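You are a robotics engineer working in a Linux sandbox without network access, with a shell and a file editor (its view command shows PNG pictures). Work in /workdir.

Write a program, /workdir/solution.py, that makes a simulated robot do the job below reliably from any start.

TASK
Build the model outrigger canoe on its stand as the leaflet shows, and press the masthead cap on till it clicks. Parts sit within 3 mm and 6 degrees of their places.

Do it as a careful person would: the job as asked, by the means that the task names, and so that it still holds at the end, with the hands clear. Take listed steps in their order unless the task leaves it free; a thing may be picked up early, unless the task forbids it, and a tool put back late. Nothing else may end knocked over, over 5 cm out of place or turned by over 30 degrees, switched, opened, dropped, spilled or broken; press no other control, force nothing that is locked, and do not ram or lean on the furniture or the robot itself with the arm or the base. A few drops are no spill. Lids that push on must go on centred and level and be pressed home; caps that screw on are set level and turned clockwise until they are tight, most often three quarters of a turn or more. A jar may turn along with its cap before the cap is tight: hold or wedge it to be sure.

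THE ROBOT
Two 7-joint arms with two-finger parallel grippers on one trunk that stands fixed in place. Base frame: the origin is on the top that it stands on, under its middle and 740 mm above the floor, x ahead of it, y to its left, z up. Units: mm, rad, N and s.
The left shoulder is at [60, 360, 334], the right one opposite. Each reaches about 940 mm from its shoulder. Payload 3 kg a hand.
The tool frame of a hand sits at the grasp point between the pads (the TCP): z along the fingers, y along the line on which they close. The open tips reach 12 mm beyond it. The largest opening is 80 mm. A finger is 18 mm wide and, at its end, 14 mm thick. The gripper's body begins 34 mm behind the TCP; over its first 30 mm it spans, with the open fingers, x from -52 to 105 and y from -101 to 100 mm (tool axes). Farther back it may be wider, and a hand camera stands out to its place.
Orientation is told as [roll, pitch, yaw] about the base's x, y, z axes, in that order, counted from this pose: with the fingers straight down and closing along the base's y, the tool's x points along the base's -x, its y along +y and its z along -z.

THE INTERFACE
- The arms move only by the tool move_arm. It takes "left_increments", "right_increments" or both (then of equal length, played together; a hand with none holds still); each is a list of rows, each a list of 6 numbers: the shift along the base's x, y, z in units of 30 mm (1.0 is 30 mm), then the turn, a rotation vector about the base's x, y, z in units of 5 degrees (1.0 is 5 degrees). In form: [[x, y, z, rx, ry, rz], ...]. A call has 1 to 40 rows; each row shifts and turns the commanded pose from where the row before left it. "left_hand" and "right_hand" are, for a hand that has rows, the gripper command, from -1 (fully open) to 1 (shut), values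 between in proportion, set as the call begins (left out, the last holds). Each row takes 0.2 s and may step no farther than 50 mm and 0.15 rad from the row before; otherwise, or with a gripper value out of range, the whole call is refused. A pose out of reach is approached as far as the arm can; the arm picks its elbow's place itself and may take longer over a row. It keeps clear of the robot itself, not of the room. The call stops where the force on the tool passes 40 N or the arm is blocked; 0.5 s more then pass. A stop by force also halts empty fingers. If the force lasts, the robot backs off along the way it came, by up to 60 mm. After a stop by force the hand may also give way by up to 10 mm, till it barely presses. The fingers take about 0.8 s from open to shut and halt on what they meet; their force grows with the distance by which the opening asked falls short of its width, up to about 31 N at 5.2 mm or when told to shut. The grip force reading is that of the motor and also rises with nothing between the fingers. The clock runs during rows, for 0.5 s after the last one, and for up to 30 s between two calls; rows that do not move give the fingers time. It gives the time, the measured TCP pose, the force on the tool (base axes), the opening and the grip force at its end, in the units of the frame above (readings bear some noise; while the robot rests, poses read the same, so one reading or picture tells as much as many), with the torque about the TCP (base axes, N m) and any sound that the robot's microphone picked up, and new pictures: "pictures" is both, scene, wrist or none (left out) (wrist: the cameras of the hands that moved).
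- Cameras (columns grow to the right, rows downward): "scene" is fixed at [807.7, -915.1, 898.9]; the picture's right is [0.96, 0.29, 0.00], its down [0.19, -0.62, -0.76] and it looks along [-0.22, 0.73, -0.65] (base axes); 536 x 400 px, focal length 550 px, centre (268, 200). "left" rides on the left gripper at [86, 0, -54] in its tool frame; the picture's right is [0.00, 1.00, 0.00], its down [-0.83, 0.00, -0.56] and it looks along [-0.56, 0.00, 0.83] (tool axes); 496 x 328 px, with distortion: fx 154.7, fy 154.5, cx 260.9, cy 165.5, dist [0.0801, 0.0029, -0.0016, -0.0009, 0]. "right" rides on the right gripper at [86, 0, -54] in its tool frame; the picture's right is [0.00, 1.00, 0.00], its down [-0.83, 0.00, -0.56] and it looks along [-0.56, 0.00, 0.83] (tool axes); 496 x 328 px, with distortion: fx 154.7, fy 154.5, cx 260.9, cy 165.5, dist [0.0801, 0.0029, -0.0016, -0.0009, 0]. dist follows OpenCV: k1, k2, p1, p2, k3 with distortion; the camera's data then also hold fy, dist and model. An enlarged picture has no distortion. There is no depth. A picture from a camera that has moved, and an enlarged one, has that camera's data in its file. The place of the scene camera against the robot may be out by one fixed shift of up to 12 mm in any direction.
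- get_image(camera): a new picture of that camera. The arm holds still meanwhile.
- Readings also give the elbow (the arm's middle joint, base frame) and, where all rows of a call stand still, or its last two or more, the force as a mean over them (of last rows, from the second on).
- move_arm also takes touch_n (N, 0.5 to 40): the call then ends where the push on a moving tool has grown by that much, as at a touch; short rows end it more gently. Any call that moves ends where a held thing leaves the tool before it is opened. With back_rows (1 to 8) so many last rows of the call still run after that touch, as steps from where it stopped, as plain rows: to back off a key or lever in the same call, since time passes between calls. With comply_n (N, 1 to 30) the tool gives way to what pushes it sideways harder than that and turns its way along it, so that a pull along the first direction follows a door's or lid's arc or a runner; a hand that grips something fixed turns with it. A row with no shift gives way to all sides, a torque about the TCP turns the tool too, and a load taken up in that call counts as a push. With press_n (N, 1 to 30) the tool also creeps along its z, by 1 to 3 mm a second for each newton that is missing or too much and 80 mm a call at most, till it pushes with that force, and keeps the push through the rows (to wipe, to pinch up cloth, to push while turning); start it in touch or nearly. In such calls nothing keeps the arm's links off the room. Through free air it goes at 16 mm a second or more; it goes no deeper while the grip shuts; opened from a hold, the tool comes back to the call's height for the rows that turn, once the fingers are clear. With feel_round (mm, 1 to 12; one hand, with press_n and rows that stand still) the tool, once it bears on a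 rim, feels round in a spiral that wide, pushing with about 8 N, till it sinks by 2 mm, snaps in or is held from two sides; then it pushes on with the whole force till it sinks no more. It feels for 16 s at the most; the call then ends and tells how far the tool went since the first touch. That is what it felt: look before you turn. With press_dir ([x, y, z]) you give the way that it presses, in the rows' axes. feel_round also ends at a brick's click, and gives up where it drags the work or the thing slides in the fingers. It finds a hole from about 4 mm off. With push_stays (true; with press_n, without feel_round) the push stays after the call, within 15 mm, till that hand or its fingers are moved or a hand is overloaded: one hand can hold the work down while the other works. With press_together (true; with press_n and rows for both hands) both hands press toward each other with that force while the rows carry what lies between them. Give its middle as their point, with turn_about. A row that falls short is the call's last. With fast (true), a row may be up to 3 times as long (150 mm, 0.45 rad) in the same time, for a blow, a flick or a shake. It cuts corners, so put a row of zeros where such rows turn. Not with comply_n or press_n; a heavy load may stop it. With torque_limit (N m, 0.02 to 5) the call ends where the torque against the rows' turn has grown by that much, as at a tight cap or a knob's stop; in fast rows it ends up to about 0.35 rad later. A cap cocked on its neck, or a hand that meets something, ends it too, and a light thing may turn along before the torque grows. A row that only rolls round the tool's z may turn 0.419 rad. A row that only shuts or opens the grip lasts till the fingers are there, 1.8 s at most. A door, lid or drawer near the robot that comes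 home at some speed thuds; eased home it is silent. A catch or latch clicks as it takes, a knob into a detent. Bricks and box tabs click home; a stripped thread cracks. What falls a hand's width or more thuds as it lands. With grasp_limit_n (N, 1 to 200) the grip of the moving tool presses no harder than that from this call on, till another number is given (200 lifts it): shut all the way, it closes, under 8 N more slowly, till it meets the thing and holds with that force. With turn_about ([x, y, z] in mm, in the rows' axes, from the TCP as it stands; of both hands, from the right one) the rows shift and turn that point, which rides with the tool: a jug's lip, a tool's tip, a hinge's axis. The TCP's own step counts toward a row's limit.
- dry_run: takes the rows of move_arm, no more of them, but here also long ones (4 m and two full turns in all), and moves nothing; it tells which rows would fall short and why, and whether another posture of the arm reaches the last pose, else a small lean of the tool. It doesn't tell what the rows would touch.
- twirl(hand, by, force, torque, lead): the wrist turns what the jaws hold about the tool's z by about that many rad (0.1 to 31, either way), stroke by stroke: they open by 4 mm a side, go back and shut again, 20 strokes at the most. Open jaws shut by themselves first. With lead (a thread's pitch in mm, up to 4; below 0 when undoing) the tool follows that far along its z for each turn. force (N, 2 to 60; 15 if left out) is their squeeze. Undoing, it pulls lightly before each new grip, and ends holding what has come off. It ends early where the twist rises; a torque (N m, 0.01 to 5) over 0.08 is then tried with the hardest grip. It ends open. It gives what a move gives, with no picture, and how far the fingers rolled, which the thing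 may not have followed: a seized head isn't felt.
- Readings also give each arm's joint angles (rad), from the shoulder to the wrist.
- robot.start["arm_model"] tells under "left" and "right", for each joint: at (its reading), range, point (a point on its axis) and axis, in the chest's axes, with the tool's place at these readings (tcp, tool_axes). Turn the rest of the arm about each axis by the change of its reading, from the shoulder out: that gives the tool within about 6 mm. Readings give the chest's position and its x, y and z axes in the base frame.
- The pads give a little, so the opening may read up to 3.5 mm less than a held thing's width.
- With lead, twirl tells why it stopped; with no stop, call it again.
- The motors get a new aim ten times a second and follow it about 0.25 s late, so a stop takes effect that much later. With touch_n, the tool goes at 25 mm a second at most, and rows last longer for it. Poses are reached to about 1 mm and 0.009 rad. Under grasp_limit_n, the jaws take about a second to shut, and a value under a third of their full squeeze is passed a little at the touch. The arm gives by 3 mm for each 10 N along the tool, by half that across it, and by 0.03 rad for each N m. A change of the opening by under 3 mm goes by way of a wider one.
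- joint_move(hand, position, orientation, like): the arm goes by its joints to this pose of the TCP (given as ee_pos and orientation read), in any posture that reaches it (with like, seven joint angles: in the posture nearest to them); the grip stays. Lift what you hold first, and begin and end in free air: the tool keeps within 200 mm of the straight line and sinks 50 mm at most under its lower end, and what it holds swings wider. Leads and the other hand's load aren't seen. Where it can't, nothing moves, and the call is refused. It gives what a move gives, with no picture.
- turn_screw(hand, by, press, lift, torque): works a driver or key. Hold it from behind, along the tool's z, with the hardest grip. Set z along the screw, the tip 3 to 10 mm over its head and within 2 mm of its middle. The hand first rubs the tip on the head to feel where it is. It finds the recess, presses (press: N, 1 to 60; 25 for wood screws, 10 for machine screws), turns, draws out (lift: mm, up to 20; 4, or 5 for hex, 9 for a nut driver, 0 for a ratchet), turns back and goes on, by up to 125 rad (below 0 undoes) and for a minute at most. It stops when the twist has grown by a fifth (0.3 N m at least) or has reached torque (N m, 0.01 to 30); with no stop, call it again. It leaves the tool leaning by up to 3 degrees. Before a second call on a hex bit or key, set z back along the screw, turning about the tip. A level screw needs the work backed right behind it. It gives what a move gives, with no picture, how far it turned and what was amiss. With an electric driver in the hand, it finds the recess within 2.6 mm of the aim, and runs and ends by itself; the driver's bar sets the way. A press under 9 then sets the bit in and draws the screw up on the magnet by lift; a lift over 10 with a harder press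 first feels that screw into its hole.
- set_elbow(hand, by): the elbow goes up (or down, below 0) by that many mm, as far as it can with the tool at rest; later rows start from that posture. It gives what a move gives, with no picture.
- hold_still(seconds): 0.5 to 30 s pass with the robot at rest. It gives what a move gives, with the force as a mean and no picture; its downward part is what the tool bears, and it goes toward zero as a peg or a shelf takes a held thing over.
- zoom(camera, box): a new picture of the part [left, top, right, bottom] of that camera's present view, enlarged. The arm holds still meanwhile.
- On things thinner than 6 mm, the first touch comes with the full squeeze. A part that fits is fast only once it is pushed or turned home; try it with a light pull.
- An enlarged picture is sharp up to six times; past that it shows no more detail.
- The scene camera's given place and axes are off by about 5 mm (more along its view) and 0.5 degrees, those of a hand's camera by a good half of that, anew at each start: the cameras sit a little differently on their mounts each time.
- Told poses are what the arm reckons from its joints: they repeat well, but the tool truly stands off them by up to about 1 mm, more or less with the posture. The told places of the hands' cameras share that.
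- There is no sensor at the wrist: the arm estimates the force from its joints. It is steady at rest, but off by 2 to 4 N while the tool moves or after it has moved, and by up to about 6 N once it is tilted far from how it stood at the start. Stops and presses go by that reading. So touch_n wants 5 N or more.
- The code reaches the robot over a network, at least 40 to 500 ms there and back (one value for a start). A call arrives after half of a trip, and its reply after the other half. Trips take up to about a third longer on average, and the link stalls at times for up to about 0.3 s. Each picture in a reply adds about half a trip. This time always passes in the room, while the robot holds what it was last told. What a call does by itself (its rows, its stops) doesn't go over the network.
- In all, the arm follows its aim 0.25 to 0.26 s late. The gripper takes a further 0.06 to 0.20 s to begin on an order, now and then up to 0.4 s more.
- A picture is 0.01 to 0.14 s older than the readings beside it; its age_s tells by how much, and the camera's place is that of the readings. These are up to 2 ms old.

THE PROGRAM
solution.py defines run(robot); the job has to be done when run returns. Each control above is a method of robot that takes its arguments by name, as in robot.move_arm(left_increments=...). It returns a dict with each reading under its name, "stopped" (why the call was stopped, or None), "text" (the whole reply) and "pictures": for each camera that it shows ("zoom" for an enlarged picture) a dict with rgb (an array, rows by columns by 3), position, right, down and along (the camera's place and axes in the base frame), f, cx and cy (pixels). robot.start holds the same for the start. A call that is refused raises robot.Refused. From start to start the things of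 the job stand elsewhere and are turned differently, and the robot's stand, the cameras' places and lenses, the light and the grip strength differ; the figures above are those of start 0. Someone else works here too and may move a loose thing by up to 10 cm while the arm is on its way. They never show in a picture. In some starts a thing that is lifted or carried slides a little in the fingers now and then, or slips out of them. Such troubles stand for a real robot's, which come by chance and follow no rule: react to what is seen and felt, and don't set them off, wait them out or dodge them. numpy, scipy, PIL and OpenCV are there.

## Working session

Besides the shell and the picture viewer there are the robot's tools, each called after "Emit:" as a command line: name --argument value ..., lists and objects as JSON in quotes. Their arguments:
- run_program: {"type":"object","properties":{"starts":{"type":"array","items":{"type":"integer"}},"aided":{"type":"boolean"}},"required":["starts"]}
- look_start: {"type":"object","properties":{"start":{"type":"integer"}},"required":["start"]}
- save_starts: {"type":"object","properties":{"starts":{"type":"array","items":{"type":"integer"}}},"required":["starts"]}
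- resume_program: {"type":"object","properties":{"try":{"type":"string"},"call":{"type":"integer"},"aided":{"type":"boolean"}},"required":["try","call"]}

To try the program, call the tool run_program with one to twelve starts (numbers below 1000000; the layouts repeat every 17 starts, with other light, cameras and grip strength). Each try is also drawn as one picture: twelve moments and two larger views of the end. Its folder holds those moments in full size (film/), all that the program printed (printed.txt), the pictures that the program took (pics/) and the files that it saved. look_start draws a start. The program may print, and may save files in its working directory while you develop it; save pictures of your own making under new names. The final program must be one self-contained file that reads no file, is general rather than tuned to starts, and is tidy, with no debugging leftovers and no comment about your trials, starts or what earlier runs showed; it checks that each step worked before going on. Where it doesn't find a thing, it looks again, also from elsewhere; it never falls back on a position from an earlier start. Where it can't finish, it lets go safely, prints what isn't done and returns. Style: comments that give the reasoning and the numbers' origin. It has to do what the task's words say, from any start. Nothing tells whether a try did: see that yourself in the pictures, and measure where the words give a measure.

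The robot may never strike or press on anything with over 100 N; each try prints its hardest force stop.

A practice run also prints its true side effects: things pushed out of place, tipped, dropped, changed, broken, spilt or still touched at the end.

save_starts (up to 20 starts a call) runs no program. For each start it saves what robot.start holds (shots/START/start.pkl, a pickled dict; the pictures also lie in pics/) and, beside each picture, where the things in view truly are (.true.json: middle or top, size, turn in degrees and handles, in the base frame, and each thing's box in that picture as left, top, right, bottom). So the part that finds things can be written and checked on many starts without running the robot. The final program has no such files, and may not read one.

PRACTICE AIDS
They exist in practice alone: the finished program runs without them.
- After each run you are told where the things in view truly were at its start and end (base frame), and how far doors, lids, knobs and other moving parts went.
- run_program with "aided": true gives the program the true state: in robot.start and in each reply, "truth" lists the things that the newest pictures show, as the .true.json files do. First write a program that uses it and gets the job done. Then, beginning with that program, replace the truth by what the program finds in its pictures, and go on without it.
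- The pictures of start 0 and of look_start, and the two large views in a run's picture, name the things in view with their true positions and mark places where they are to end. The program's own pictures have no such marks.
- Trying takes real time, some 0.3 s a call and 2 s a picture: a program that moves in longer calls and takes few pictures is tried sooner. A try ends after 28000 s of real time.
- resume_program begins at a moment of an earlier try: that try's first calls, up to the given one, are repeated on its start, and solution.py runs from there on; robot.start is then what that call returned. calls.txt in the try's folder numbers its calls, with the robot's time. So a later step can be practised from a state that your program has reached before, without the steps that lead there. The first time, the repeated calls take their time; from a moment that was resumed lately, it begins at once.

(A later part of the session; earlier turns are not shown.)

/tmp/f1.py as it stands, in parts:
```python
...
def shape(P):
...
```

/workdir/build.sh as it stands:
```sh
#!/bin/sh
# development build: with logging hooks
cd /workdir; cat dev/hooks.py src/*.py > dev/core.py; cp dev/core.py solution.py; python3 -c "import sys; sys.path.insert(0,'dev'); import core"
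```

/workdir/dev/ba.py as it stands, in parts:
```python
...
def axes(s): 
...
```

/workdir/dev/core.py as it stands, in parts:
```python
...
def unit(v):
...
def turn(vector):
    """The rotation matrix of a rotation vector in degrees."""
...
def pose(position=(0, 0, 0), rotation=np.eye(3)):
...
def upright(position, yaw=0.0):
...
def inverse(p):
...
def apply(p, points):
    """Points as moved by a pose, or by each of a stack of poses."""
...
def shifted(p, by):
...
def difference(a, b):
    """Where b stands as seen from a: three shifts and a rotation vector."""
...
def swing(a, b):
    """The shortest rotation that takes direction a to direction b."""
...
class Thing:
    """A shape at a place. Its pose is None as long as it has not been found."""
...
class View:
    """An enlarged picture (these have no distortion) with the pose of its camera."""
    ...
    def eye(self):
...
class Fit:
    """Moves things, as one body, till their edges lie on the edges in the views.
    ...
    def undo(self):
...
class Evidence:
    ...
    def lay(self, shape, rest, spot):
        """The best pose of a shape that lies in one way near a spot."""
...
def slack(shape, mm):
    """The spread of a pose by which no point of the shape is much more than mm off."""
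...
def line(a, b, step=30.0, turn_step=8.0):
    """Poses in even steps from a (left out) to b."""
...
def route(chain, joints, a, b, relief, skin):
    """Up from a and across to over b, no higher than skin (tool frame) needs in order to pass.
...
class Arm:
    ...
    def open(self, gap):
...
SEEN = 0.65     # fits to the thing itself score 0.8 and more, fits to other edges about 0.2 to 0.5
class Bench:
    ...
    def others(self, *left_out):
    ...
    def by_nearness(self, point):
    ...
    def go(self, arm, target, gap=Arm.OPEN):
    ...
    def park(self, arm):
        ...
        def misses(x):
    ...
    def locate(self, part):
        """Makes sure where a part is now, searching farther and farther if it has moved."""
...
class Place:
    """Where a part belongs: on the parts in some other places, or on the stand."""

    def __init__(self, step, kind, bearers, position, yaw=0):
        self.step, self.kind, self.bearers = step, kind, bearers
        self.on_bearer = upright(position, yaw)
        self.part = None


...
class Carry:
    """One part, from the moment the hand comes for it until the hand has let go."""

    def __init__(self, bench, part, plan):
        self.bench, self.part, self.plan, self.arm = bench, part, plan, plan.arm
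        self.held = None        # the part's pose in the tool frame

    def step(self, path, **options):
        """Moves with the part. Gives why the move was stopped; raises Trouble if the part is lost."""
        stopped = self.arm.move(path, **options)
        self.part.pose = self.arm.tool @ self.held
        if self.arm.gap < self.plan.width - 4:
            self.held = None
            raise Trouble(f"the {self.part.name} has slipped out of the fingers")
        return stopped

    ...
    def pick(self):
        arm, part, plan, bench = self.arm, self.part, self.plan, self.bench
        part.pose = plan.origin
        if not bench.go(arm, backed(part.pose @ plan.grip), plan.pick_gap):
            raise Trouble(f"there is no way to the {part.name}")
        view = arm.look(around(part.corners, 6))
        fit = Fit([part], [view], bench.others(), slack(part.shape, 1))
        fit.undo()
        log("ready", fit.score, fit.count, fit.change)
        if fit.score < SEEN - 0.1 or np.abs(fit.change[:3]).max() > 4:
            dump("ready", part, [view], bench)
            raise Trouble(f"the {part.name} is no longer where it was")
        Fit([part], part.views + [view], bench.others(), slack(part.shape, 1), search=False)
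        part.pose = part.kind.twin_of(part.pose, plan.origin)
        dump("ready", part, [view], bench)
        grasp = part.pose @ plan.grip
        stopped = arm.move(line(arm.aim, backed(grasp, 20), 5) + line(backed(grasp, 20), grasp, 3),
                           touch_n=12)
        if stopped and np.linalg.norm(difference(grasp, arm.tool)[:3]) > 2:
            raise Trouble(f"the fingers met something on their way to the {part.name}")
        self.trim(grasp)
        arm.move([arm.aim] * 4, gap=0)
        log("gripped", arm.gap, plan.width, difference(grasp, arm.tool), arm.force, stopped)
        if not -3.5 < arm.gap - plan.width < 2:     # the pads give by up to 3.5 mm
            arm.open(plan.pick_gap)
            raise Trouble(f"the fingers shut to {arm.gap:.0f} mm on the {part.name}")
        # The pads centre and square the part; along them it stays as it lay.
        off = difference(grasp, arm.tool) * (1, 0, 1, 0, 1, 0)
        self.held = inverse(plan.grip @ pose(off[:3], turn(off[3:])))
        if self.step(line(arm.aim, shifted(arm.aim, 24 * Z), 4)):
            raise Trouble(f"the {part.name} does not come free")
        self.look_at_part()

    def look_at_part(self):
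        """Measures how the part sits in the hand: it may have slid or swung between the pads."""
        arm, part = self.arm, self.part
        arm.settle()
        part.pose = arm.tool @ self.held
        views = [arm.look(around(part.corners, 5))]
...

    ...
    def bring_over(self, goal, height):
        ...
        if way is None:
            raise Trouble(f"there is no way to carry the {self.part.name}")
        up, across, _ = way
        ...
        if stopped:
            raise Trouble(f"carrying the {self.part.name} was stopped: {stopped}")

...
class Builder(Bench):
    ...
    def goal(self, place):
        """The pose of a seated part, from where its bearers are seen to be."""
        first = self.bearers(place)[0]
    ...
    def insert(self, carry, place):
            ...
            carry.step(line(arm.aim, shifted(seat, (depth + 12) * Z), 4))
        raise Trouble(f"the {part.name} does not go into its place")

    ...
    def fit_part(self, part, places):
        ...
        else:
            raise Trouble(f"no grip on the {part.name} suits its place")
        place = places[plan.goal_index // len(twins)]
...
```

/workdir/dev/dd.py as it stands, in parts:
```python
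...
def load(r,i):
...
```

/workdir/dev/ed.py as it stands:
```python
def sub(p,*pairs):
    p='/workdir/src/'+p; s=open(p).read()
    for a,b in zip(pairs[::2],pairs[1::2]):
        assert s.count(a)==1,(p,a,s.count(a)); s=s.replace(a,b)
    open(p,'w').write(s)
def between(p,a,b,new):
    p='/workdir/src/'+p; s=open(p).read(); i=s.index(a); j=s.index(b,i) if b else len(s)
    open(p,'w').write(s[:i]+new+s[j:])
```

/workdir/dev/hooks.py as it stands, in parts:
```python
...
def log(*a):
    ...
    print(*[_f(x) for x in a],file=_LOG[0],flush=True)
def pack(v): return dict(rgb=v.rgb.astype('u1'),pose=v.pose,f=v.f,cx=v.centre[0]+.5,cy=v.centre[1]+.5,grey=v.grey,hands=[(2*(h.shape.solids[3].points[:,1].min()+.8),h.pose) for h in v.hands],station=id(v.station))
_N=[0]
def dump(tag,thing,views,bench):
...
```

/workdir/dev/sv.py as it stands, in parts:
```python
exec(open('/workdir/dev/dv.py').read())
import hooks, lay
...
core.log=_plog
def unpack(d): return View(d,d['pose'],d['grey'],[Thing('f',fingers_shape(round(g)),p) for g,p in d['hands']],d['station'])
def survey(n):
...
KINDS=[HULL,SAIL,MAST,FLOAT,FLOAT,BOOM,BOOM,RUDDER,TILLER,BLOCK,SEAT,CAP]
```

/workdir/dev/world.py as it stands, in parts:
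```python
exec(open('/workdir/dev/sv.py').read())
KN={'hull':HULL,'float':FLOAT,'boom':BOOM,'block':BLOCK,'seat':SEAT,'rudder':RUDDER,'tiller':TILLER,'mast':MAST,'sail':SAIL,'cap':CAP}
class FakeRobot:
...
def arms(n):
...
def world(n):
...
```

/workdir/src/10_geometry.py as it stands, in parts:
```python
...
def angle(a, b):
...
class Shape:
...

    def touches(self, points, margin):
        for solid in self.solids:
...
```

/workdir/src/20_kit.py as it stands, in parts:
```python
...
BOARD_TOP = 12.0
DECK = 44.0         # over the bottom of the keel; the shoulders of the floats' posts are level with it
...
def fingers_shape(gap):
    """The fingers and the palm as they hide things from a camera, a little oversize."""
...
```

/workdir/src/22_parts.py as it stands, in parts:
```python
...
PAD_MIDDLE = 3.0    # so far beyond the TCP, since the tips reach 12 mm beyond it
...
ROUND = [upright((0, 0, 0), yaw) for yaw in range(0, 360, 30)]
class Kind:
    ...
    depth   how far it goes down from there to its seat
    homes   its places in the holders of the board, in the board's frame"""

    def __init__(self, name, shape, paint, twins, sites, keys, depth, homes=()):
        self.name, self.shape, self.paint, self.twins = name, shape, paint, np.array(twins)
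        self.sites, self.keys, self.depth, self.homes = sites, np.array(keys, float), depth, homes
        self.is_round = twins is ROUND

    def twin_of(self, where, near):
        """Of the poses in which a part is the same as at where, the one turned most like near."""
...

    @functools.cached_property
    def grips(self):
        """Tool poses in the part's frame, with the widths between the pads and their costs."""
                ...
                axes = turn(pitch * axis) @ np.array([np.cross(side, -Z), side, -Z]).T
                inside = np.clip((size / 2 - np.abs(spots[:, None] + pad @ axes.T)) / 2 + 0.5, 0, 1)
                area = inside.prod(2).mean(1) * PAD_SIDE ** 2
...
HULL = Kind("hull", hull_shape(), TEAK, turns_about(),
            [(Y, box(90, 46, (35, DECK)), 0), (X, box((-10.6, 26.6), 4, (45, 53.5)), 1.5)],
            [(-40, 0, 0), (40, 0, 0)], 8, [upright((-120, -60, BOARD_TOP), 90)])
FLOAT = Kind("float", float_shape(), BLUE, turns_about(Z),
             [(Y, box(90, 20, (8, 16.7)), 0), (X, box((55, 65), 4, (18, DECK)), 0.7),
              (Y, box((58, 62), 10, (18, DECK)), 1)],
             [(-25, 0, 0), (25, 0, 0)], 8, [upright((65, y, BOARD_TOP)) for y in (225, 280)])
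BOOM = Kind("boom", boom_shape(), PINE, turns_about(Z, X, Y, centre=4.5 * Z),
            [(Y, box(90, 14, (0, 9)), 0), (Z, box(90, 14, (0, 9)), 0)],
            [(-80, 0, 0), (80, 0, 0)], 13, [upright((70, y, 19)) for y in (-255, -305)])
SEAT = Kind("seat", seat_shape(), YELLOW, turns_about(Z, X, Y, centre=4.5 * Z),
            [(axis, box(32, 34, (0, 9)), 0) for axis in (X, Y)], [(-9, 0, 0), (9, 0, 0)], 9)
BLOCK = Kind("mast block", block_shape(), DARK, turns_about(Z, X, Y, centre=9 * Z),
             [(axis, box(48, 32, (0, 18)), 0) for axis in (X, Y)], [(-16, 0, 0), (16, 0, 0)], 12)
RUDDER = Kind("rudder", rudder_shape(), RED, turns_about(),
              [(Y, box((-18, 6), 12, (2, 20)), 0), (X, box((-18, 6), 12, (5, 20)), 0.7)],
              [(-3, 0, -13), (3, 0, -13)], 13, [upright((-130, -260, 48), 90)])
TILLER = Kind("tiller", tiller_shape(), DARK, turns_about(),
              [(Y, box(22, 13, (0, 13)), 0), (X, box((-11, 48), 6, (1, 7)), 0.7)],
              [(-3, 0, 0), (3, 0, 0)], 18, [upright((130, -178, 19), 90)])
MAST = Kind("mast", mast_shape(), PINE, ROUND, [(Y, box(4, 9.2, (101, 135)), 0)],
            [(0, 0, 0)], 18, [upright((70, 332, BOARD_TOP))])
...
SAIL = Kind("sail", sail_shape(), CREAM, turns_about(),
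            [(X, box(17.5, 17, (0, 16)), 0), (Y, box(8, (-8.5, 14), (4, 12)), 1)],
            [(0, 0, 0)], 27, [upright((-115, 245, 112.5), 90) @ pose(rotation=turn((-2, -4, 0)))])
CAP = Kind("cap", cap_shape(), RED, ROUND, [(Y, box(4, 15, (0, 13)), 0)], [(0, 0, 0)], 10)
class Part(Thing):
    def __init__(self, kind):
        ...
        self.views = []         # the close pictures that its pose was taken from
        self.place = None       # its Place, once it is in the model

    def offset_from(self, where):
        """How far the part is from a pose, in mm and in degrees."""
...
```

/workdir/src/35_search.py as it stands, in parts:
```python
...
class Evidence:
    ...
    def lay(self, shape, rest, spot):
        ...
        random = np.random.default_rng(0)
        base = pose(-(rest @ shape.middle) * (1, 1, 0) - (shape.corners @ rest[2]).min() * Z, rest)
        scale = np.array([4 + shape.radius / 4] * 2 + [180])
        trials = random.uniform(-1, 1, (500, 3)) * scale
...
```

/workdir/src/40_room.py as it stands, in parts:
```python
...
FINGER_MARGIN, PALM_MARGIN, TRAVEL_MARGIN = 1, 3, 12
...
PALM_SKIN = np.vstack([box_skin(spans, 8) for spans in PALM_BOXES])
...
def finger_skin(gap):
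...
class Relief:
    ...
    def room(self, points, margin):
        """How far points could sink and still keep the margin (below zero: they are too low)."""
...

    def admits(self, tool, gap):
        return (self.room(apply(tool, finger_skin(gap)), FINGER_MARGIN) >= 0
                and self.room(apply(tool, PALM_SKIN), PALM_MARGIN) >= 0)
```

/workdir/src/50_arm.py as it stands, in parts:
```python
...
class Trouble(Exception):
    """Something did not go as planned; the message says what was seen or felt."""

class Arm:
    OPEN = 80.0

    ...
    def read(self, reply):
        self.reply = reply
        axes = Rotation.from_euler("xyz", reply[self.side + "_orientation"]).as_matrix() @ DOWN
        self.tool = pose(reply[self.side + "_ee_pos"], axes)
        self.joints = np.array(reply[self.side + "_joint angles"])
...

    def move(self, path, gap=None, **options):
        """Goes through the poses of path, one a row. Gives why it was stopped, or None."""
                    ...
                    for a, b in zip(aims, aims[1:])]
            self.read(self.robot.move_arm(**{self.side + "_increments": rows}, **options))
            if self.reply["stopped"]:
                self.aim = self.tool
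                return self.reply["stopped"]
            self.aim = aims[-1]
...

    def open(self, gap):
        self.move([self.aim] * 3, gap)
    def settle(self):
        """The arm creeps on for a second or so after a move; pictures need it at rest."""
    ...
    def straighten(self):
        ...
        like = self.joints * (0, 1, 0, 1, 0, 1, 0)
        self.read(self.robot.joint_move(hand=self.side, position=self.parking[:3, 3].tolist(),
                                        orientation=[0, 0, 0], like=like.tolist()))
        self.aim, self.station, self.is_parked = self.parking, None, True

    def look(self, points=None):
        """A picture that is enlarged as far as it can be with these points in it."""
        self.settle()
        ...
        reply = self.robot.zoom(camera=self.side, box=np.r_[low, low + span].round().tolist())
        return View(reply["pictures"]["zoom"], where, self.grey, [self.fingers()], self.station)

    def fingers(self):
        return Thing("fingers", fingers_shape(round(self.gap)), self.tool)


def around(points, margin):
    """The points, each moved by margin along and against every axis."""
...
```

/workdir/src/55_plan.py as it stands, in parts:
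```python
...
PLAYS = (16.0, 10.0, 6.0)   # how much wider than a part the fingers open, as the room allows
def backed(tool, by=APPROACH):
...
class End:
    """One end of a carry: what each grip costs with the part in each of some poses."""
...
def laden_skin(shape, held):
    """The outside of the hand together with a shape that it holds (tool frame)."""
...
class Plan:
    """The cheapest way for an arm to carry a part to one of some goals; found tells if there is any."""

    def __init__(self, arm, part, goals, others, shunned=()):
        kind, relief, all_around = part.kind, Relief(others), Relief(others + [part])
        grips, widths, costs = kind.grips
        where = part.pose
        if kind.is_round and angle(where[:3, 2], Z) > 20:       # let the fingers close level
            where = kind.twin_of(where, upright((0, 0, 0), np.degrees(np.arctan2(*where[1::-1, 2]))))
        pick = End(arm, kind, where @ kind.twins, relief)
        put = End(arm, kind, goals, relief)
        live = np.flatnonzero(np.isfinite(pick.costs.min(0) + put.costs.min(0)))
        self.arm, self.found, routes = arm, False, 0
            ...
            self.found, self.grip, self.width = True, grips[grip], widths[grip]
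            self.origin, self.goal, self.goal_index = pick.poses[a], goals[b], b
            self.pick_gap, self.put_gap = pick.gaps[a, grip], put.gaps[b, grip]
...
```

View /workdir/pics/a.png

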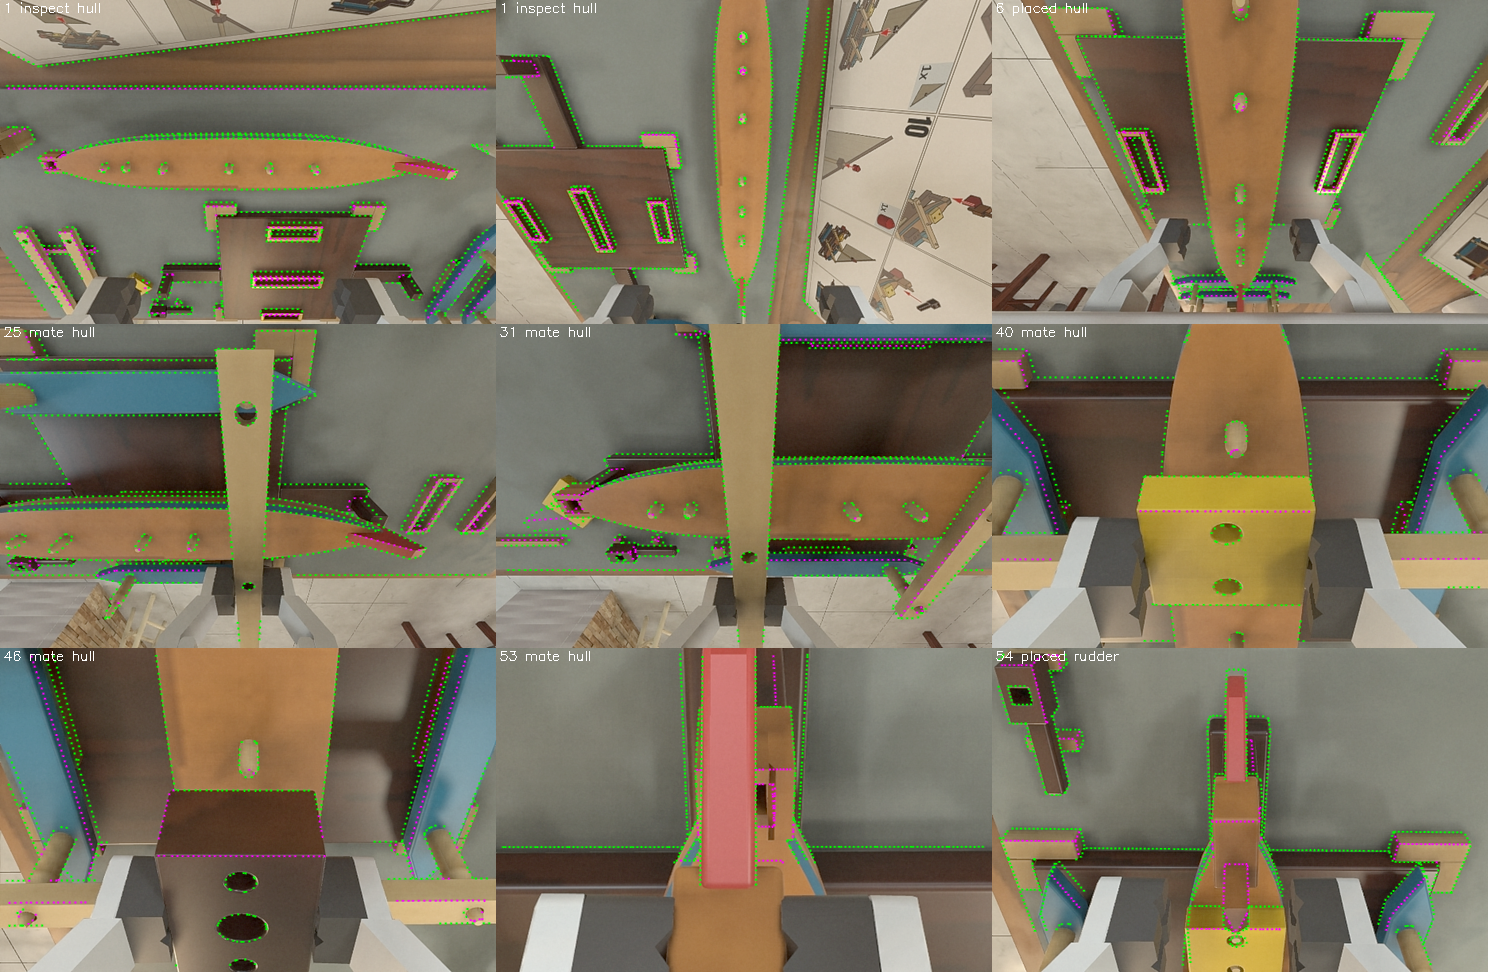

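```bash
cd /workdir && grep -n "sound\|heard" -r runs/013_start10/calls.txt | head -5; sed -n 1,4p runs/013_start10/calls.txt | cut -c1-300; grep -n "^down" runs/013_start10/log.txt | cut -c1-260 | tail -5; python3 - <<'EOF'
import pickle
s=pickle.load(open('/workdir/shots/0/start.pkl','rb')); print(list(s.keys()))
EOF
```

```text
1 1.6 s move_arm
2 4.2 s move_arm
3 5.0 s joint_move
4 6.8 s move_arm
267:down -0.13 (0.48 -0.19 -0.10 0.03 0.07 0.11) (-0.10 0.40 6.30) None None
290:down -0.34 (-0.98 0.39 0.34 0.35 0.14 0.31) (-1.80 0.20 4.20) None None
313:down 26.73 (6.05 -1.30 -26.0 -0.16 0.08 -0.03) (-1.20 -1.00 2.50) stopped in row 8 (left hand): the force on the tool changed by as much as was asked; the commanded pose now lies on the row's line, as far along as the tool got None
319:down 27.56 (6.61 -0.95 -26.7 0.02 -0.22 0.23) (-0.70 0.60 0.20) stopped in row 7 (left hand): the force on the tool changed by as much as was asked; the commanded pose now lies on the row's line, as far along as the tool got None
325:down 27.00 (7.00 -0.79 -26.1 0.01 -0.09 -0.08) (-1.10 -0.80 1.30) stopped in row 7 (left hand): the force on the tool changed by as much as was asked; the commanded pose now lies on the row's line, as far along as the tool got None
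['stopped', 'text', 'clock', 'left_ee_pos', 'left_orientation', 'left_force', 'left_torque', 'left_finger_gap', 'left_grip_force', 'left_joint angles', 'left_elbow', 'right_ee_pos', 'right_orientation', 'right_force', 'right_torque', 'right_finger_gap', 'right_grip_force', 'right_joint angles', 'right_elbow', 'chest position', 'chest axes', 'pictures', 'arm_model']
```

```bash
cd /workdir && cat >> dev/hooks.py <<'EOF'
_KNOWN=('stopped','text','clock','ee_pos','orientation','force','torque','finger_gap','grip_force','joint angles','elbow','chest position','chest axes','pictures')
def log_reply(reply):
    extra={k:v for k,v in reply.items() if k.replace('left_','').replace('right_','') not in _KNOWN and k!='arm_model'}
    if extra or reply['stopped']: log('   !',reply['clock'],(reply['stopped'] or '')[:110],extra)
EOF
python3 - <<'EOF'
import sys; sys.path.insert(0,'dev')
from ed import *
sub('22_parts.py',
'''    homes   its places in the holders of the board, in the board's frame"""

    def __init__(self, name, shape, paint, twins, sites, keys, depth, homes=()):
        self.name, self.shape, self.paint, self.twins = name, shape, paint, np.array(twins)
        self.sites, self.keys, self.depth, self.homes = sites, np.array(keys, float), depth, homes
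        self.is_round = twins is ROUND
''','''    homes   its places in the holders of the board, in the board's frame
    blind   the side, if any, from which it would hide its place from the hand's camera"""

    def __init__(self, name, shape, paint, twins, sites, keys, depth, homes=(), blind=(0, 0, 0)):
        self.name, self.shape, self.paint, self.twins = name, shape, paint, np.array(twins)
        self.sites, self.keys, self.depth, self.homes = sites, np.array(keys, float), depth, homes
        self.blind, self.is_round = blind, twins is ROUND
''',
'''                inside = np.clip(''','''                if axes[:, 0] @ self.blind > 0:     # the camera is on the tool's x side
                    continue
                inside = np.clip(''',
'''            [(0, 0, 0)], 27, [upright((-115, 245, 112.5), 90) @ pose(rotation=turn((-2, -4, 0)))])''',
'''            [(0, 0, 0)], 27, [upright((-115, 245, 112.5), 90) @ pose(rotation=turn((-2, -4, 0)))],
            blind=Y)''',
'''        self.place = None       # its Place, once it is in the model
''','''        self.misses = []        # the tool poses from which it could not be picked up
''')
sub('40_room.py','''
    def admits(self, tool, gap):
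        return (self.room(apply(tool, finger_skin(gap)), FINGER_MARGIN) >= 0
                and self.room(apply(tool, PALM_SKIN), PALM_MARGIN) >= 0)
''','')
sub('50_arm.py',
'''        self.reply = reply
''','''        self.reply = reply
        log_reply(reply)
''',
'''            self.read(self.robot.move_arm(**{self.side + "_increments": rows}, **options))
            if self.reply["stopped"]:
                self.aim = self.tool
''','''            self.call(self.robot.move_arm, **{self.side + "_increments": rows}, **options)
            if self.reply["stopped"] or "press_n" in options:   # either one shifts the robot's aim
                self.aim = self.tool
''',
'''    def move(self, path''','''    def call(self, control, **arguments):
        try:
            self.read(control(**arguments))
        except self.robot.Refused as refusal:
            raise Trouble(f"the {self.side} arm refused: {refusal}") from refusal

    def move(self, path''',
'''    def open(self, gap):''','''    def ease_to(self, target, start, **options):
        """Comes to target in stages, from start mm (a vector) beside it.

        Friction leaves the tool up to 2.5 mm off its aim, and by much the same as long as it keeps
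        going one way. So each stage aims off by what the stage before it missed."""
        lead = np.eye(4)
        for share in (1, 0.6, 0.3, 0):
            path = line(self.aim, shifted(target, share * start) @ lead, 5)
            stopped = self.move(path + path[-1:], **options)
            if stopped:
                return stopped
            lead = inverse(self.tool) @ self.aim
        log("  eased", (self.tool - target)[:3, 3], difference(target, self.tool)[3:], (self.aim - self.tool)[:3, 3])
        return None

    def open(self, gap):''',
'''        self.read(self.robot.joint_move(hand=self.side, position=self.parking[:3, 3].tolist(),
                                        orientation=[0, 0, 0], like=like.tolist()))
''','''        self.call(self.robot.joint_move, hand=self.side, position=self.parking[:3, 3].tolist(),
                  orientation=[0, 0, 0], like=like.tolist())
''')
sub('55_plan.py','goals, others, shunned=()):','goals, others):',
'''        put = End(arm, kind, goals, relief)
''','''        for tool in part.misses:        # what has failed once is tried again only as a last resort
            alike = ((pick.poses[:, None] @ grips)[..., :3, :3] * tool[:3, :3]).sum((2, 3)) > 2.8
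            pick.costs += 1.5 * alike
        put = End(arm, kind, goals, relief)
''')
EOF
cat > src/65_carry.py <<'EOF'
# ----------------------------------------------------------------------------------------------
# Handling one part.
# ----------------------------------------------------------------------------------------------

TOUCH = 12.0        # N; the arm's force reading is off by up to 6 N, and this harms no part
HOVER = 14.0        # mm between a carried part and whatever it is to go on or into


class Carry:
    """One part, from the moment the hand comes for it until the hand has let go."""

    def __init__(self, bench, part, plan):
        self.bench, self.part, self.plan, self.arm = bench, part, plan, plan.arm
        self.held = None        # the part's pose in the tool frame, while it is between the pads

    def check(self, stopped):
        """Follows the part after a move, and passes on why that move was stopped."""
        if stopped:
            self.arm.settle()
        self.part.pose = self.arm.tool @ self.held
        if self.arm.gap < 1.5:
            self.held = None
            raise Dropped(f"the {self.part.name} has slipped out of the fingers")
        return stopped

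    def move_to(self, tool, step, **options):
        return self.check(self.arm.move(line(self.arm.aim, tool, step), **options))

    def pick(self):
        arm, part, plan, bench = self.arm, self.part, self.plan, self.bench
        part.pose = plan.origin
        if not bench.go(arm, backed(part.pose @ plan.grip), plan.pick_gap):
            raise Trouble(f"there is no way to the {part.name}")
        view = arm.look(around(part.corners, 6))
        fit = Fit([part], [view], bench.others(), slack(part.shape, 1))
        log("ready", fit.score, fit.count, fit.change)
        has_moved = fit.score < SEEN - 0.1 or np.abs(fit.change[:3]).max() > 4
        fit.undo()
        dump("ready", part, [view], bench)
        if has_moved:
            raise Trouble(f"the {part.name} is no longer where it was")
        Fit([part], part.views + [view], bench.others(), slack(part.shape, 1), search=False)
        part.pose = part.kind.twin_of(part.pose, plan.origin)
        grasp = part.pose @ plan.grip
        part.misses.append(grasp)
        stopped = arm.ease_to(grasp, -20 * grasp[:3, 2], touch_n=TOUCH)
        if stopped and np.linalg.norm(difference(grasp, arm.tool)[:3]) > 2:
            raise Trouble(f"the fingers met something on their way to the {part.name}")
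        arm.move([arm.aim] * 4, gap=0)
        log("gripped", arm.gap, plan.width, difference(grasp, arm.tool), arm.force)
        if not -3.5 < arm.gap - plan.width < 2:     # the pads give by up to 3.5 mm
            gap = arm.gap
            arm.open(plan.pick_gap)
            raise Trouble(f"the fingers shut to {gap:.0f} mm on the {part.name}")
        # The pads centre and square the part; along them it stays as it lay.
        off = difference(grasp, arm.tool) * (1, 0, 1, 0, 1, 0)
        self.held = inverse(plan.grip @ pose(off[:3], turn(off[3:])))
        if self.move_to(shifted(arm.aim, 24 * Z), 4):       # the deepest holders are 20 mm deep
            raise Trouble(f"the {part.name} does not come free")
        part.misses.clear()
        self.look_at_part()

    def look_at_part(self):
        """Measures how the part sits in the hand: it may have slid or swung between the pads."""
        arm, part = self.arm, self.part
        arm.settle()
        self.check(None)
        views = [arm.look(around(part.corners, 5))]
        if part.kind in (MAST, SAIL):       # their keys are small beside the whole
            views.append(arm.look(around(apply(part.pose, part.kind.keys), 25)))
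        fits = []
        for mm in (1, 4, 9):
            spread = (mm, 0.4, mm, 0.7, 2.5 * mm, 0.7 * np.sqrt(mm))
            fit = Fit([part], views, self.bench.others(), spread, arm.tool @ pose(PAD_MIDDLE * Z))
            fits.append((fit.score - mm / 200, part.pose))      # a long slide needs better proof
            if mm == 1 or fits[-1][0] > fits[0][0]: log("in hand", mm, fit.score, fit.count, fit.change, np.sqrt(np.diag(fit.covariance))[[0, 2, 4]], arm.gap)
            fit.undo()
        score, where = max(fits, key=lambda fit: fit[0])
        if score > SEEN - 0.15:
            part.pose, self.held = where, inverse(arm.tool) @ where
        dump("hand", part, views, self.bench)
        if score <= SEEN - 0.15:
            raise Trouble(f"the {part.name} does not sit squarely between the pads")

    def tool_for(self, goal):
        """The tool pose that brings the part to goal, turned as it was planned."""
        return self.part.kind.twin_of(goal, self.plan.goal) @ inverse(self.held)

    def bring_to(self, tool):
        arm = self.arm
        way = route(arm.chain, arm.joints, arm.aim, tool, Relief(self.bench.others(self.part)),
                    laden_skin(self.part.shape, self.held))
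        if way is None:
            raise Trouble(f"there is no way to carry the {self.part.name}")
        up, across, _ = way
        stopped = self.check(arm.move(line(arm.aim, up[-1], 20) + up[-1:] * 2 + across + across[-1:] * 2))
        if stopped:
            raise Trouble(f"carrying the {self.part.name} was stopped: {stopped}")

    def bring_over(self, goal, height):
        """Carries the part to a height over goal, and makes sure that the hand has room there."""
        self.bring_to(shifted(self.tool_for(goal), height * Z))
        self.look_at_part()
        tool = self.tool_for(goal)
        hand = np.vstack([finger_skin(self.plan.width), PALM_SKIN])
        if Relief(self.bench.others(self.part)).room(apply(tool, hand), 0) < -1.5:
            raise Trouble(f"the {self.part.name} has slid so far that the hand would not fit")
        if self.move_to(shifted(tool, height * Z), 10):
            raise Trouble(f"the {self.part.name} met something on its way down")

    def set_down(self, tool):
        """Lowers the part to 3 mm under where it should bear; the arm gives that much at 10 N."""
        if not self.check(self.arm.ease_to(shifted(tool, 8 * Z), 8 * Z, touch_n=TOUCH)):
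            self.move_to(shifted(self.arm.aim, -10 * Z), 1.5, touch_n=TOUCH)
        self.let_go()

    def put_back(self):
        tool = self.plan.origin @ inverse(self.held)
        if np.linalg.norm((tool - self.arm.tool)[:2, 3]) > 3:
            self.bring_to(shifted(tool, 30 * Z))
            self.check(self.arm.ease_to(shifted(tool, 22 * Z), 8 * Z, touch_n=TOUCH))
        self.set_down(tool)

    def let_go(self):
        self.arm.open(self.plan.width + PLAYS[-1])
        self.held = None
        self.arm.move(line(self.arm.aim, backed(self.arm.aim), 5), gap=self.plan.put_gap)


EOF
cat > src/70_build.py <<'EOF'
# ----------------------------------------------------------------------------------------------
# Building.
# ----------------------------------------------------------------------------------------------

class Place:
    """Where a part belongs: on the parts in some other places, or on the stand."""

    def __init__(self, kind, bearers, position, yaw=0):
        self.kind, self.bearers, self.on_bearer = kind, bearers, upright(position, yaw)
        self.part = None


def leaflet_places():
    """The places in the leaflet's order. Its first step is the stand, which is set up already."""
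    hull = Place(HULL, [], (0, 0, 0))
    floats = [Place(FLOAT, [], (0, y, 0)) for y in (-80, 80)]
    booms = [Place(BOOM, [hull, *floats], (x, 0, DECK), 90) for x in (60, -60)]
    seat, block = Place(SEAT, [hull], (-99, 0, DECK)), Place(BLOCK, [hull], (8, 0, DECK))
    rudder = Place(RUDDER, [hull], (-153, 0, DECK))
    tiller = Place(TILLER, [rudder], (0, 0, 20))
    mast = Place(MAST, [block], (0, 0, 0))
    sail = Place(SAIL, [mast], (0, 0, 135))
    cap = Place(CAP, [mast], (0, 0, 162 - CAP.depth))
    return [hull, *floats, *booms, seat, block, rudder, tiller, mast, sail, cap]


class Builder(Bench):
    TRIES = 8       # for each place

    def __init__(self, robot):
        super().__init__(robot)
        self.places = leaflet_places()
        self.carry = None

    def model(self):
        return [self.stand] + [place.part for place in self.places if place.part]

    def bearers(self, place):
        return [bearer.part for bearer in place.bearers] or [self.stand]

    def goal(self, place):
        """The pose of a seated part, from where its bearers are seen to be."""
        first, *floats = self.bearers(place)
        base = first.kind.twin_of(first.pose, self.stand.pose) if place.bearers else first.pose
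        goal = base @ place.on_bearer
        if floats:      # a boom has to meet their pins too: share out the misfit
            pins = [goal[:3, 3]] + [apply(FLOAT.twin_of(part.pose, base), place.on_bearer[:3, 3])
                                    for part in floats]
            goal = pose(np.average(pins, 0, (2, 1, 1)),
                        swing(goal[:3, 0], pins[2] - pins[1]) @ goal[:3, :3])
        return goal

    def fit_model(self, views, centre):
        """The arms are true to about 1 mm only, so the model is measured anew from each posture."""
        fit = Fit(self.model(), views, self.others(), (1.2, 1.2, 0.5, 0.1, 0.1, 0.3), pose(centre))
        log("model", fit.score, fit.count, fit.change)
        if fit.score < 0.5:
            fit.undo()

    def fit_seated(self, part, views):
        """Measures a part within the play that it has in its place."""
        if part.kind is MAST:       # it rocks about its foot
            fit = Fit([part], views, self.others(), (0.2, 0.2, 0.3, 1, 1, 0.1), part.pose)
        else:
            fit = Fit([part], views, self.others(), slack(part.shape, 0.8) * (1, 1, 0.3, 0.5, 0.5, 1.5))
        log("seated", part.name, fit.score, fit.count, fit.change, np.sqrt(np.diag(fit.covariance)))
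        if fit.score < 0.5:
            fit.undo()

    def look_at_place(self, carry, place):
        """The part in the hand hides its own place, so the hand steps aside, to either side."""
        arm, hover, views = carry.arm, carry.arm.aim, []
        keys = apply(self.goal(place), place.kind.keys + place.kind.depth * Z)
        region = around(keys, {HULL: 110, FLOAT: 50, SEAT: 35, BLOCK: 35}.get(place.kind, 24))
        relief, skin = Relief(self.others(carry.part)), laden_skin(carry.part.shape, carry.held)
        for side in (28, -28, 0):
            aside = shifted(hover, side * unit(hover[:3, 1] * (1, 1, 0)))
            if not side or relief.room(apply(np.array(line(hover, aside, 7)), skin), 3).min() > 0:
                if carry.move_to(aside, 14):
                    raise Trouble(f"the {carry.part.name} met something over its place")
                arm.settle()
                carry.check(None)
                views.append(arm.look(region, carry.part))
        held, carry.part.pose = carry.part.pose, None       # each view knows where it was then
        self.fit_model(views, keys.mean(0))
        for bearer in place.bearers:
            self.fit_seated(bearer.part, views)
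        dump("mate", self.bearers(place)[0], views, self)
        carry.part.pose = held

    def insert(self, carry, place):
        arm, part, depth = carry.arm, carry.part, place.kind.depth
        carry.bring_over(self.goal(place), depth + HOVER)
        for attempt in range(4):
            self.look_at_place(carry, place)
            carry.look_at_part()
            goal = self.goal(place)
            seat, way = carry.tool_for(goal), goal[:3, 2]
            stopped = carry.check(arm.ease_to(shifted(seat, (depth + 2) * way), 9 * way, touch_n=TOUCH))
            if not stopped:
                # Aiming 3 mm too deep presses it home with about 7 N.
                carry.move_to(shifted(arm.aim, -(depth + 5) * way), 1.5, touch_n=TOUCH)
            log("down", (arm.tool - seat)[:3, 3], arm.force)
            if (arm.tool - seat)[2, 3] > 2 and attempt:
                carry.check(arm.move([arm.aim] * 3, press_n=TOUCH, press_dir=(-way).tolist(), feel_round=4))
                log("felt", (arm.tool - seat)[:3, 3], arm.force, arm.reply["text"][:300])
            carry.look_at_part()
            proud = (apply(part.kind.twin_of(part.pose, goal), part.kind.keys) - apply(goal, part.kind.keys)) @ way
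            log("proud", proud, part.offset_from(goal))
            if part.kind is CAP and proud.max() < depth - 2:
                for k in range(12):
                    stopped = carry.move_to(shifted(arm.aim, -1.5 * way), 0.75)
                    log("cap", (arm.tool - seat)[:3, 3], arm.force)
                    if abs(arm.force[2]) > 30 or stopped:
                        break
                carry.look_at_part()
                log("capped", difference(goal, part.pose))
                return
            if proud.max() < 2:
                return
            carry.move_to(shifted(seat, (depth + HOVER) * way), 4)
        raise Trouble(f"the {part.name} does not go into its place")

    def plan(self, part, goals):
        for arm in self.by_nearness(part.middle):
            plan = Plan(arm, part, goals, self.others(part))
            if plan.found:
                return plan
        return None

    def fill(self, part, places):
        self.locate(part)
        twins = part.kind.twins
        plan = self.plan(part, np.concatenate([self.goal(place) @ twins for place in places]))
        if not plan:
            raise Trouble(f"no grip on the {part.name} suits its place")
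        place = places[plan.goal_index // len(twins)]
        self.carry = carry = Carry(self, part, plan)
        carry.pick()
        self.insert(carry, place)
        carry.move_to(shifted(carry.arm.aim, max(0, (carry.arm.tool - carry.arm.aim)[2, 3] - 1) * Z), 3)
        carry.let_go()
        part.pose = part.kind.twin_of(self.goal(place), part.pose)
        view = plan.arm.look(around(part.corners, 8))
        if part.kind is MAST:
            fit = Fit([part], [view], self.others(), (0.2, 0.2, 0.2, 1.5, 1.5, 0.1), part.pose)
        elif part.kind is SAIL:
            self.fit_seated(place.bearers[0].part, [view])
            part.pose = self.goal(place)
            fit = Fit([part], [view], self.others(), (1, 1, 0.5, 3, 3, 4), part.pose)
        else:
            fit = Fit([part], [view], self.others(), slack(part.shape, 1))
        log("placed", part.name, fit.score, fit.change, part.offset_from(self.goal(place)))
        dump("placed", part, [view], self)
        if part.kind not in (MAST, SAIL):
            fit.undo()
        place.part = part

    def recover(self):
        if self.carry and self.carry.held is not None:
            try:
                self.carry.put_back()
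            except Trouble as trouble:
                print(trouble)
                log("TROUBLE", trouble)

    def build(self):
        for kind in [place.kind for place in self.places]:
            for attempt in range(self.TRIES):
                parts = [p for p in self.parts if p.kind is kind and p not in self.model()]
                log("=====", kind.name, max(arm.reply["clock"] for arm in self.arms))
                try:
                    self.fill(parts[attempt % len(parts)],
                              [p for p in self.places if p.kind is kind and not p.part])
                    break
                except Trouble as trouble:
                    print(trouble)
                    log("TROUBLE", trouble)
                    self.recover()
                    if attempt == 3: return
            else:
                return


def run(robot):
    builder = Builder(robot)
    builder.survey()
    builder.build()
    for arm in builder.arms:
        builder.park(arm)
EOF
python3 - <<'EOF'
import sys; sys.path.insert(0,'/workdir/dev')
from ed import *
sub('50_arm.py','''class Arm:
''','''class Dropped(Trouble):
    """A part has fallen, and may have knocked others."""


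class Arm:
''','''    def look(self, points=None):
''','''    def look(self, points=None, load=None):
''','''        return View(reply["pictures"]["zoom"], where, self.grey, [self.fingers()], self.station)

    def fingers(self):
        return Thing("fingers", fingers_shape(round(self.gap)), self.tool)
''','''        hand = [Thing("fingers", fingers_shape(round(self.gap)), self.tool)]
        if load:
            hand.append(Thing(load.name, load.shape, load.pose))
        return View(reply["pictures"]["zoom"], where, self.grey, hand, self.station)
''')
p='/workdir/dev/hooks.py'; s=open(p).read()
s=s.replace("for h in v.hands],station","for h in v.hands[:1]],load=[(h.name,h.pose) for h in v.hands[1:]],station"); open(p,'w').write(s)
p='/workdir/dev/sv.py'; s=open(p).read()
s=s.replace("for g,p in d['hands']],","for g,p in d['hands']]+[Thing(n,{k.name:k for k in KINDS}[n].shape,p) for n,p in d.get('load',[])],"); open(p,'w').write(s)
EOF
./build.sh && python3 /tmp/t3.py 0 3 2>&1 | cut -c1-190
```

```text
== layout 0
plan right hull cost 0.04 grip (11.2 0.00 38.5) 46.00 62.00 62.00 [90.00 (0.00 0.00 0.00)] [90.00 (0.00 0.00 0.00)] high 82.62 tries 1 1
plan left float cost 1.24 grip (33.8 0.00 22.0) 20.00 36.00 36.00 [22.00 (0.00 0.00 0.00)] [-90.00 (0.00 0.00 0.00)] high 208.00 tries 1 432
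plan left float cost 1.92 grip (60.0 0.00 33.0) 10.00 26.00 26.00 [-90.00 (0.00 0.00 0.00)] [-0.00 (0.00 0.00 0.00)] high 129.00 tries 1 53
plan right boom cost 0.80 grip (22.5 0.00 14.0) 14.00 30.00 30.00 [0.00 (0.00 0.00 0.00)] [-0.00 (0.00 0.00 0.00)] high 107.00 tries 1 20
plan right boom cost 0.43 grip (0.00 0.00 14.0) 14.00 30.00 30.00 [0.00 (0.00 0.00 0.00)] [-0.00 (0.00 0.00 0.00)] high 107.00 tries 1 3
plan right seat cost 0.78 grip (-8.00 0.00 14.0) 34.00 44.00 50.00 [-29.00 (0.00 0.00 0.00)] [90.00 (0.00 0.00 0.00)] high 103.00 tries 1 105
plan right mast block cost 0.35 grip (0.39 0.00 15.5) 32.00 48.00 48.00 [15.00 (-0.00 7.50 0.00)] [90.00 (-0.00 7.50 -0.00)] high 108.47 tries 7 15
plan right rudder cost 1.18 grip (-7.00 0.00 17.1) 12.00 28.00 28.00 [90.00 (0.00 30.0 0.00)] [90.00 (0.00 30.0 0.00)] high 130.10 tries 14 152
plan right tiller cost 1.70 grip (-7.15 0.00 16.8) 13.00 29.00 29.00 [90.00 (0.00 -22.5 0.00)] [90.00 (0.00 -22.5 0.00)] high 134.77 tries 1 986
plan left mast cost 0.12 grip (0.00 0.00 132.0) 9.20 25.20 25.20 [-60.00 (0.00 0.00 0.00)] [-90.00 (0.00 0.00 0.00)] high 230.00 tries 1 1
plan left sail cost 1.39 grip (0.00 -5.78 10.9) 17.50 33.50 33.50 [-179.47 (-4.03 -13.0 -0.00)] [180.00 (0.00 -15.0 -0.00)] high 326.17 tries 1 1
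   none left cap
   none right cap
== layout 3
plan right hull cost 0.05 grip (11.2 0.00 38.5) 46.00 62.00 62.00 [90.00 (0.00 0.00 0.00)] [90.00 (0.00 0.00 0.00)] high 82.62 tries 1 1
plan left float cost 1.91 grip (60.0 0.00 33.0) 10.00 26.00 26.00 [-90.00 (0.00 0.00 0.00)] [-0.00 (0.00 0.00 0.00)] high 129.00 tries 1 53
plan left float cost 1.94 grip (60.0 -3.00 33.0) 10.00 26.00 26.00 [-90.00 (0.00 0.00 0.00)] [-0.00 (0.00 0.00 0.00)] high 136.00 tries 1 545
plan right boom cost 0.78 grip (22.5 0.00 14.0) 14.00 30.00 30.00 [0.00 (0.00 0.00 0.00)] [-0.00 (0.00 0.00 0.00)] high 107.00 tries 1 20
plan right boom cost 0.42 grip (0.00 0.00 14.0) 14.00 30.00 30.00 [0.00 (0.00 0.00 0.00)] [-0.00 (0.00 0.00 0.00)] high 107.00 tries 1 3
plan right seat cost 0.49 grip (0.00 0.00 14.0) 34.00 44.00 50.00 [35.00 (0.00 0.00 0.00)] [90.00 (0.00 0.00 0.00)] high 103.00 tries 1 22
plan right mast block cost 0.34 grip (-0.39 0.00 15.5) 32.00 48.00 48.00 [63.34 (5.17 -6.77 -0.00)] [90.00 (-0.00 7.50 -0.00)] high 108.47 tries 1 4
plan right rudder cost 0.16 grip (-10.0 0.00 14.5) 12.00 28.00 28.00 [90.00 (0.00 0.00 0.00)] [90.00 (0.00 0.00 0.00)] high 127.50 tries 1 1
plan right tiller cost 1.71 grip (-7.15 0.00 16.8) 13.00 29.00 29.00 [90.00 (0.00 -22.5 0.00)] [90.00 (0.00 -22.5 0.00)] high 134.77 tries 1 994
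plan left mast cost 0.14 grip (0.00 0.00 132.0) 9.20 25.20 25.20 [-60.00 (0.00 0.00 0.00)] [-90.00 (0.00 0.00 0.00)] high 230.00 tries 1 1
plan left sail cost 1.41 grip (0.00 -5.78 10.9) 17.50 33.50 33.50 [-179.47 (-4.03 -13.0 -0.00)] [180.00 (0.00 -15.0 -0.00)] high 326.17 tries 1 1
plan left cap cost 2.33 grip (7.40 0.00 13.3) 15.00 31.00 31.00 [-51.00 (-0.00 13.0 0.00)] [-120.00 (0.00 -75.0 -0.00)] high 256.38 tries 1 78
```

```bash
cd /workdir && python3 - <<'EOF'
import sys; sys.path.insert(0,'/workdir/dev')
from ed import *
sub('35_search.py','''        base = pose(-(rest @ shape.middle) * (1, 1, 0) - (shape.corners @ rest[2]).min() * Z, rest)
''','''        base = shape.resting(rest)
''')
sub('10_geometry.py','''    def touches(self''','''    def resting(self, rotation):
        """The pose in which, so turned, it lies on level ground with its middle over the origin."""
        return pose(-(rotation @ self.middle) * (1, 1, 0) - (self.corners @ rotation[2]).min() * Z, rotation)

    def touches(self''')
sub('70_build.py','''    def fill(self, part, places):''','''    def free_spots(self, part):
        """Three places on the bare board with room for the part and, round it, for the hand."""
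        heights = Relief(self.others(part)).heights
        bare, low = (cv2.distanceTransform(np.uint8(free), cv2.DIST_L2, 3)
                     for free in (np.abs(heights - BOARD_TOP) < 2, heights < 45))
        worth = np.minimum(bare, part.shape.radius + 25) + np.minimum(low, 130) / 5
        cells = np.stack(np.indices(heights.shape), -1)
        for _ in range(3):
            cell = np.unravel_index(worth.argmax(), worth.shape)
            worth[np.abs(cells - cell).max(2) < 80] = 0
            yield (*(cell + Relief.CORNER), BOARD_TOP)

    def turn_over(self, part):
        """Lays a part down in the open, as near to upright as the hand can turn it in one go."""
        spots = [upright(spot, yaw) for spot in self.free_spots(part) for yaw in range(0, 360, 30)]
        for rest in part.kind.rests:
            plan = self.plan(part, spots @ part.shape.resting(rest))
            if plan:
                self.carry = carry = Carry(self, part, plan)
                carry.pick()
                carry.bring_over(plan.goal, HOVER + 4)
                carry.set_down(carry.tool_for(plan.goal))
                return
        raise Trouble(f"the hand has no room to grip the {part.name}")

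    def fill(self, part, places):''',
'''            raise Trouble(f"no grip on the {part.name} suits its place")
''','''            self.turn_over(part)
            raise Trouble(f"no grip on the {part.name} suited its place, so it was laid down anew")
''')
EOF
./build.sh; python3 dev/lay.py | head -3 | cut -c1-250; cat > /tmp/t4.py <<'EOF'
exec(open('/workdir/dev/world.py').read())
def builder(n,upto):
    fixed,parts=world(n); b=Builder(FakeRobot(n)); b.arms=arms(n); b.board,b.stand,b.leaflet=fixed; b.parts=parts
    for pl in b.places[:upto]:
        p=[q for q in parts if q.kind is pl.kind and q not in b.model()][0]; p.pose=b.goal(pl); pl.part=p
    return b
if __name__=='__main__':
    b=builder(0,11); part=[p for p in b.parts if p.kind is CAP][0]; print(part.pose, [angle(r[:,2],Z) for r in CAP.rests]); t=time.time()
    S=list(b.free_spots(part)); print(S,time.time()-t)
    spots=[upright(s,y) for s in S for y in range(0,360,30)]
    for rest in CAP.rests:
        pl=b.plan(part,spots@part.shape.resting(rest)); print(pl and pl.goal[:3,3],time.time()-t)
        if pl: break
    part.pose=pl.goal; b.plan(part,b.goal(b.places[11])@CAP.twins)
    for k in KINDS: print(k.name,[round(angle(r[:,2],Z)) for r in k.rests])
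EOF
python3 /tmp/t4.py
```

```text
0 B(455, 10) block(-68,-328,21 y15 t0) cap(-52,407,8 y-8 t132) float(69,430,29 y-158 t0) seat(-4,-349,17 y151 t0) 
1 B(555, -40) block(-105,-345,21 y-147 t0) cap(-17,276,21 y125 t0) float(57,376,29 y-4 t0) seat(-185,-312,12 y113 t19) 
2 B(555, -140) block(-22,-385,9 y-4 t0) cap(-13,356,21 y34 t0) float(92,448,10 y-138 t90) seat(-187,-350,11 y113 t18) 
[[  0.99  -0.09  -0.1  403.93]
 [ -0.14  -0.66  -0.74 423.62]
 [  0.     0.74  -0.67  14.27]
 [  0.     0.     0.     1.  ]] [np.float64(0.0), np.float64(90.0), np.float64(131.84973122151945), np.float64(180.0)]
[(np.int64(450), np.int64(329), 12.0), (np.int64(520), np.int64(-311), 12.0), (np.int64(573), np.int64(329), 12.0)] 0.3794572353363037
None 1.1378047466278076
None 1.7692756652832031
plan left cap cost 0.80 grip (5.38 0.00 -4.33) 15.00 31.00 31.00 [-98.00 (-0.00 4.50 -0.00)] [-57.70 (12.5 5.52 -0.00)] high 65.13 tries 1 31
[568.42 333.89  26.23] 2.451155185699463
hull [0, 64, 64, 148, 148, 179]
sail [89, 89]
mast [90]
float [0, 60, 90]
float [0, 60, 90]
boom [0, 90]
boom [0, 90]
rudder [0, 76, 85, 85, 118]
tiller [0, 90, 90, 90, 172]
mast block [0, 90, 90]
seat [0, 90, 90]
cap [0, 90, 132, 180]
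```

```bash
cd /workdir && python3 - <<'EOF'
import sys; sys.path.insert(0,'/workdir/dev')
from ed import *
sub('55_plan.py','''        where = part.pose
        if kind.is_round and angle(where[:3, 2], Z) > 20:       # let the fingers close level
            where = kind.twin_of(where, upright((0, 0, 0), np.degrees(np.arctan2(*where[1::-1, 2]))))
        pick = End(arm, kind, where @ kind.twins, relief)
''','''        pick = End(arm, kind, kind.squared(part.pose) @ kind.twins, relief)
''','''        put = End(arm, kind, goals, relief)
''','''        put = End(arm, kind, [kind.squared(goal) for goal in goals], relief)
''','pick.poses[a], goals[b], b','pick.poses[a], put.poses[b], b')
sub('22_parts.py','''    @functools.cached_property
    def grips(self):''','''    def squared(self, where):
        """The same pose, but for a round part on its side: that gets its closing axis level."""
        if not self.is_round or not 20 < angle(where[:3, 2], Z) < 160:
            return where
        return self.twin_of(where, upright((0, 0, 0), np.degrees(np.arctan2(where[1, 2], where[0, 2]))))

    @functools.cached_property
    def grips(self):''')
EOF
./build.sh; python3 /tmp/t4.py | sed -n 6,12p
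```

```text
None 1.212045669555664
plan left cap cost 0.82 grip (-8.90 0.00 5.72) 15.00 31.00 31.00 [-98.00 (0.00 27.0 -0.00)] [-35.63 (-0.00 -15.0 0.00)] high 61.72 tries 2 2
[565.68 334.24  19.46] 1.9116809368133545
plan left cap cost 2.39 grip (8.90 0.00 13.3) 15.00 31.00 31.00 [-35.63 (-0.00 15.0 0.00)] [-120.00 (0.00 -75.0 -0.00)] high 256.41 tries 1 62
hull [0, 64, 64, 148, 148, 179]
sail [89, 89]
mast [90]
```

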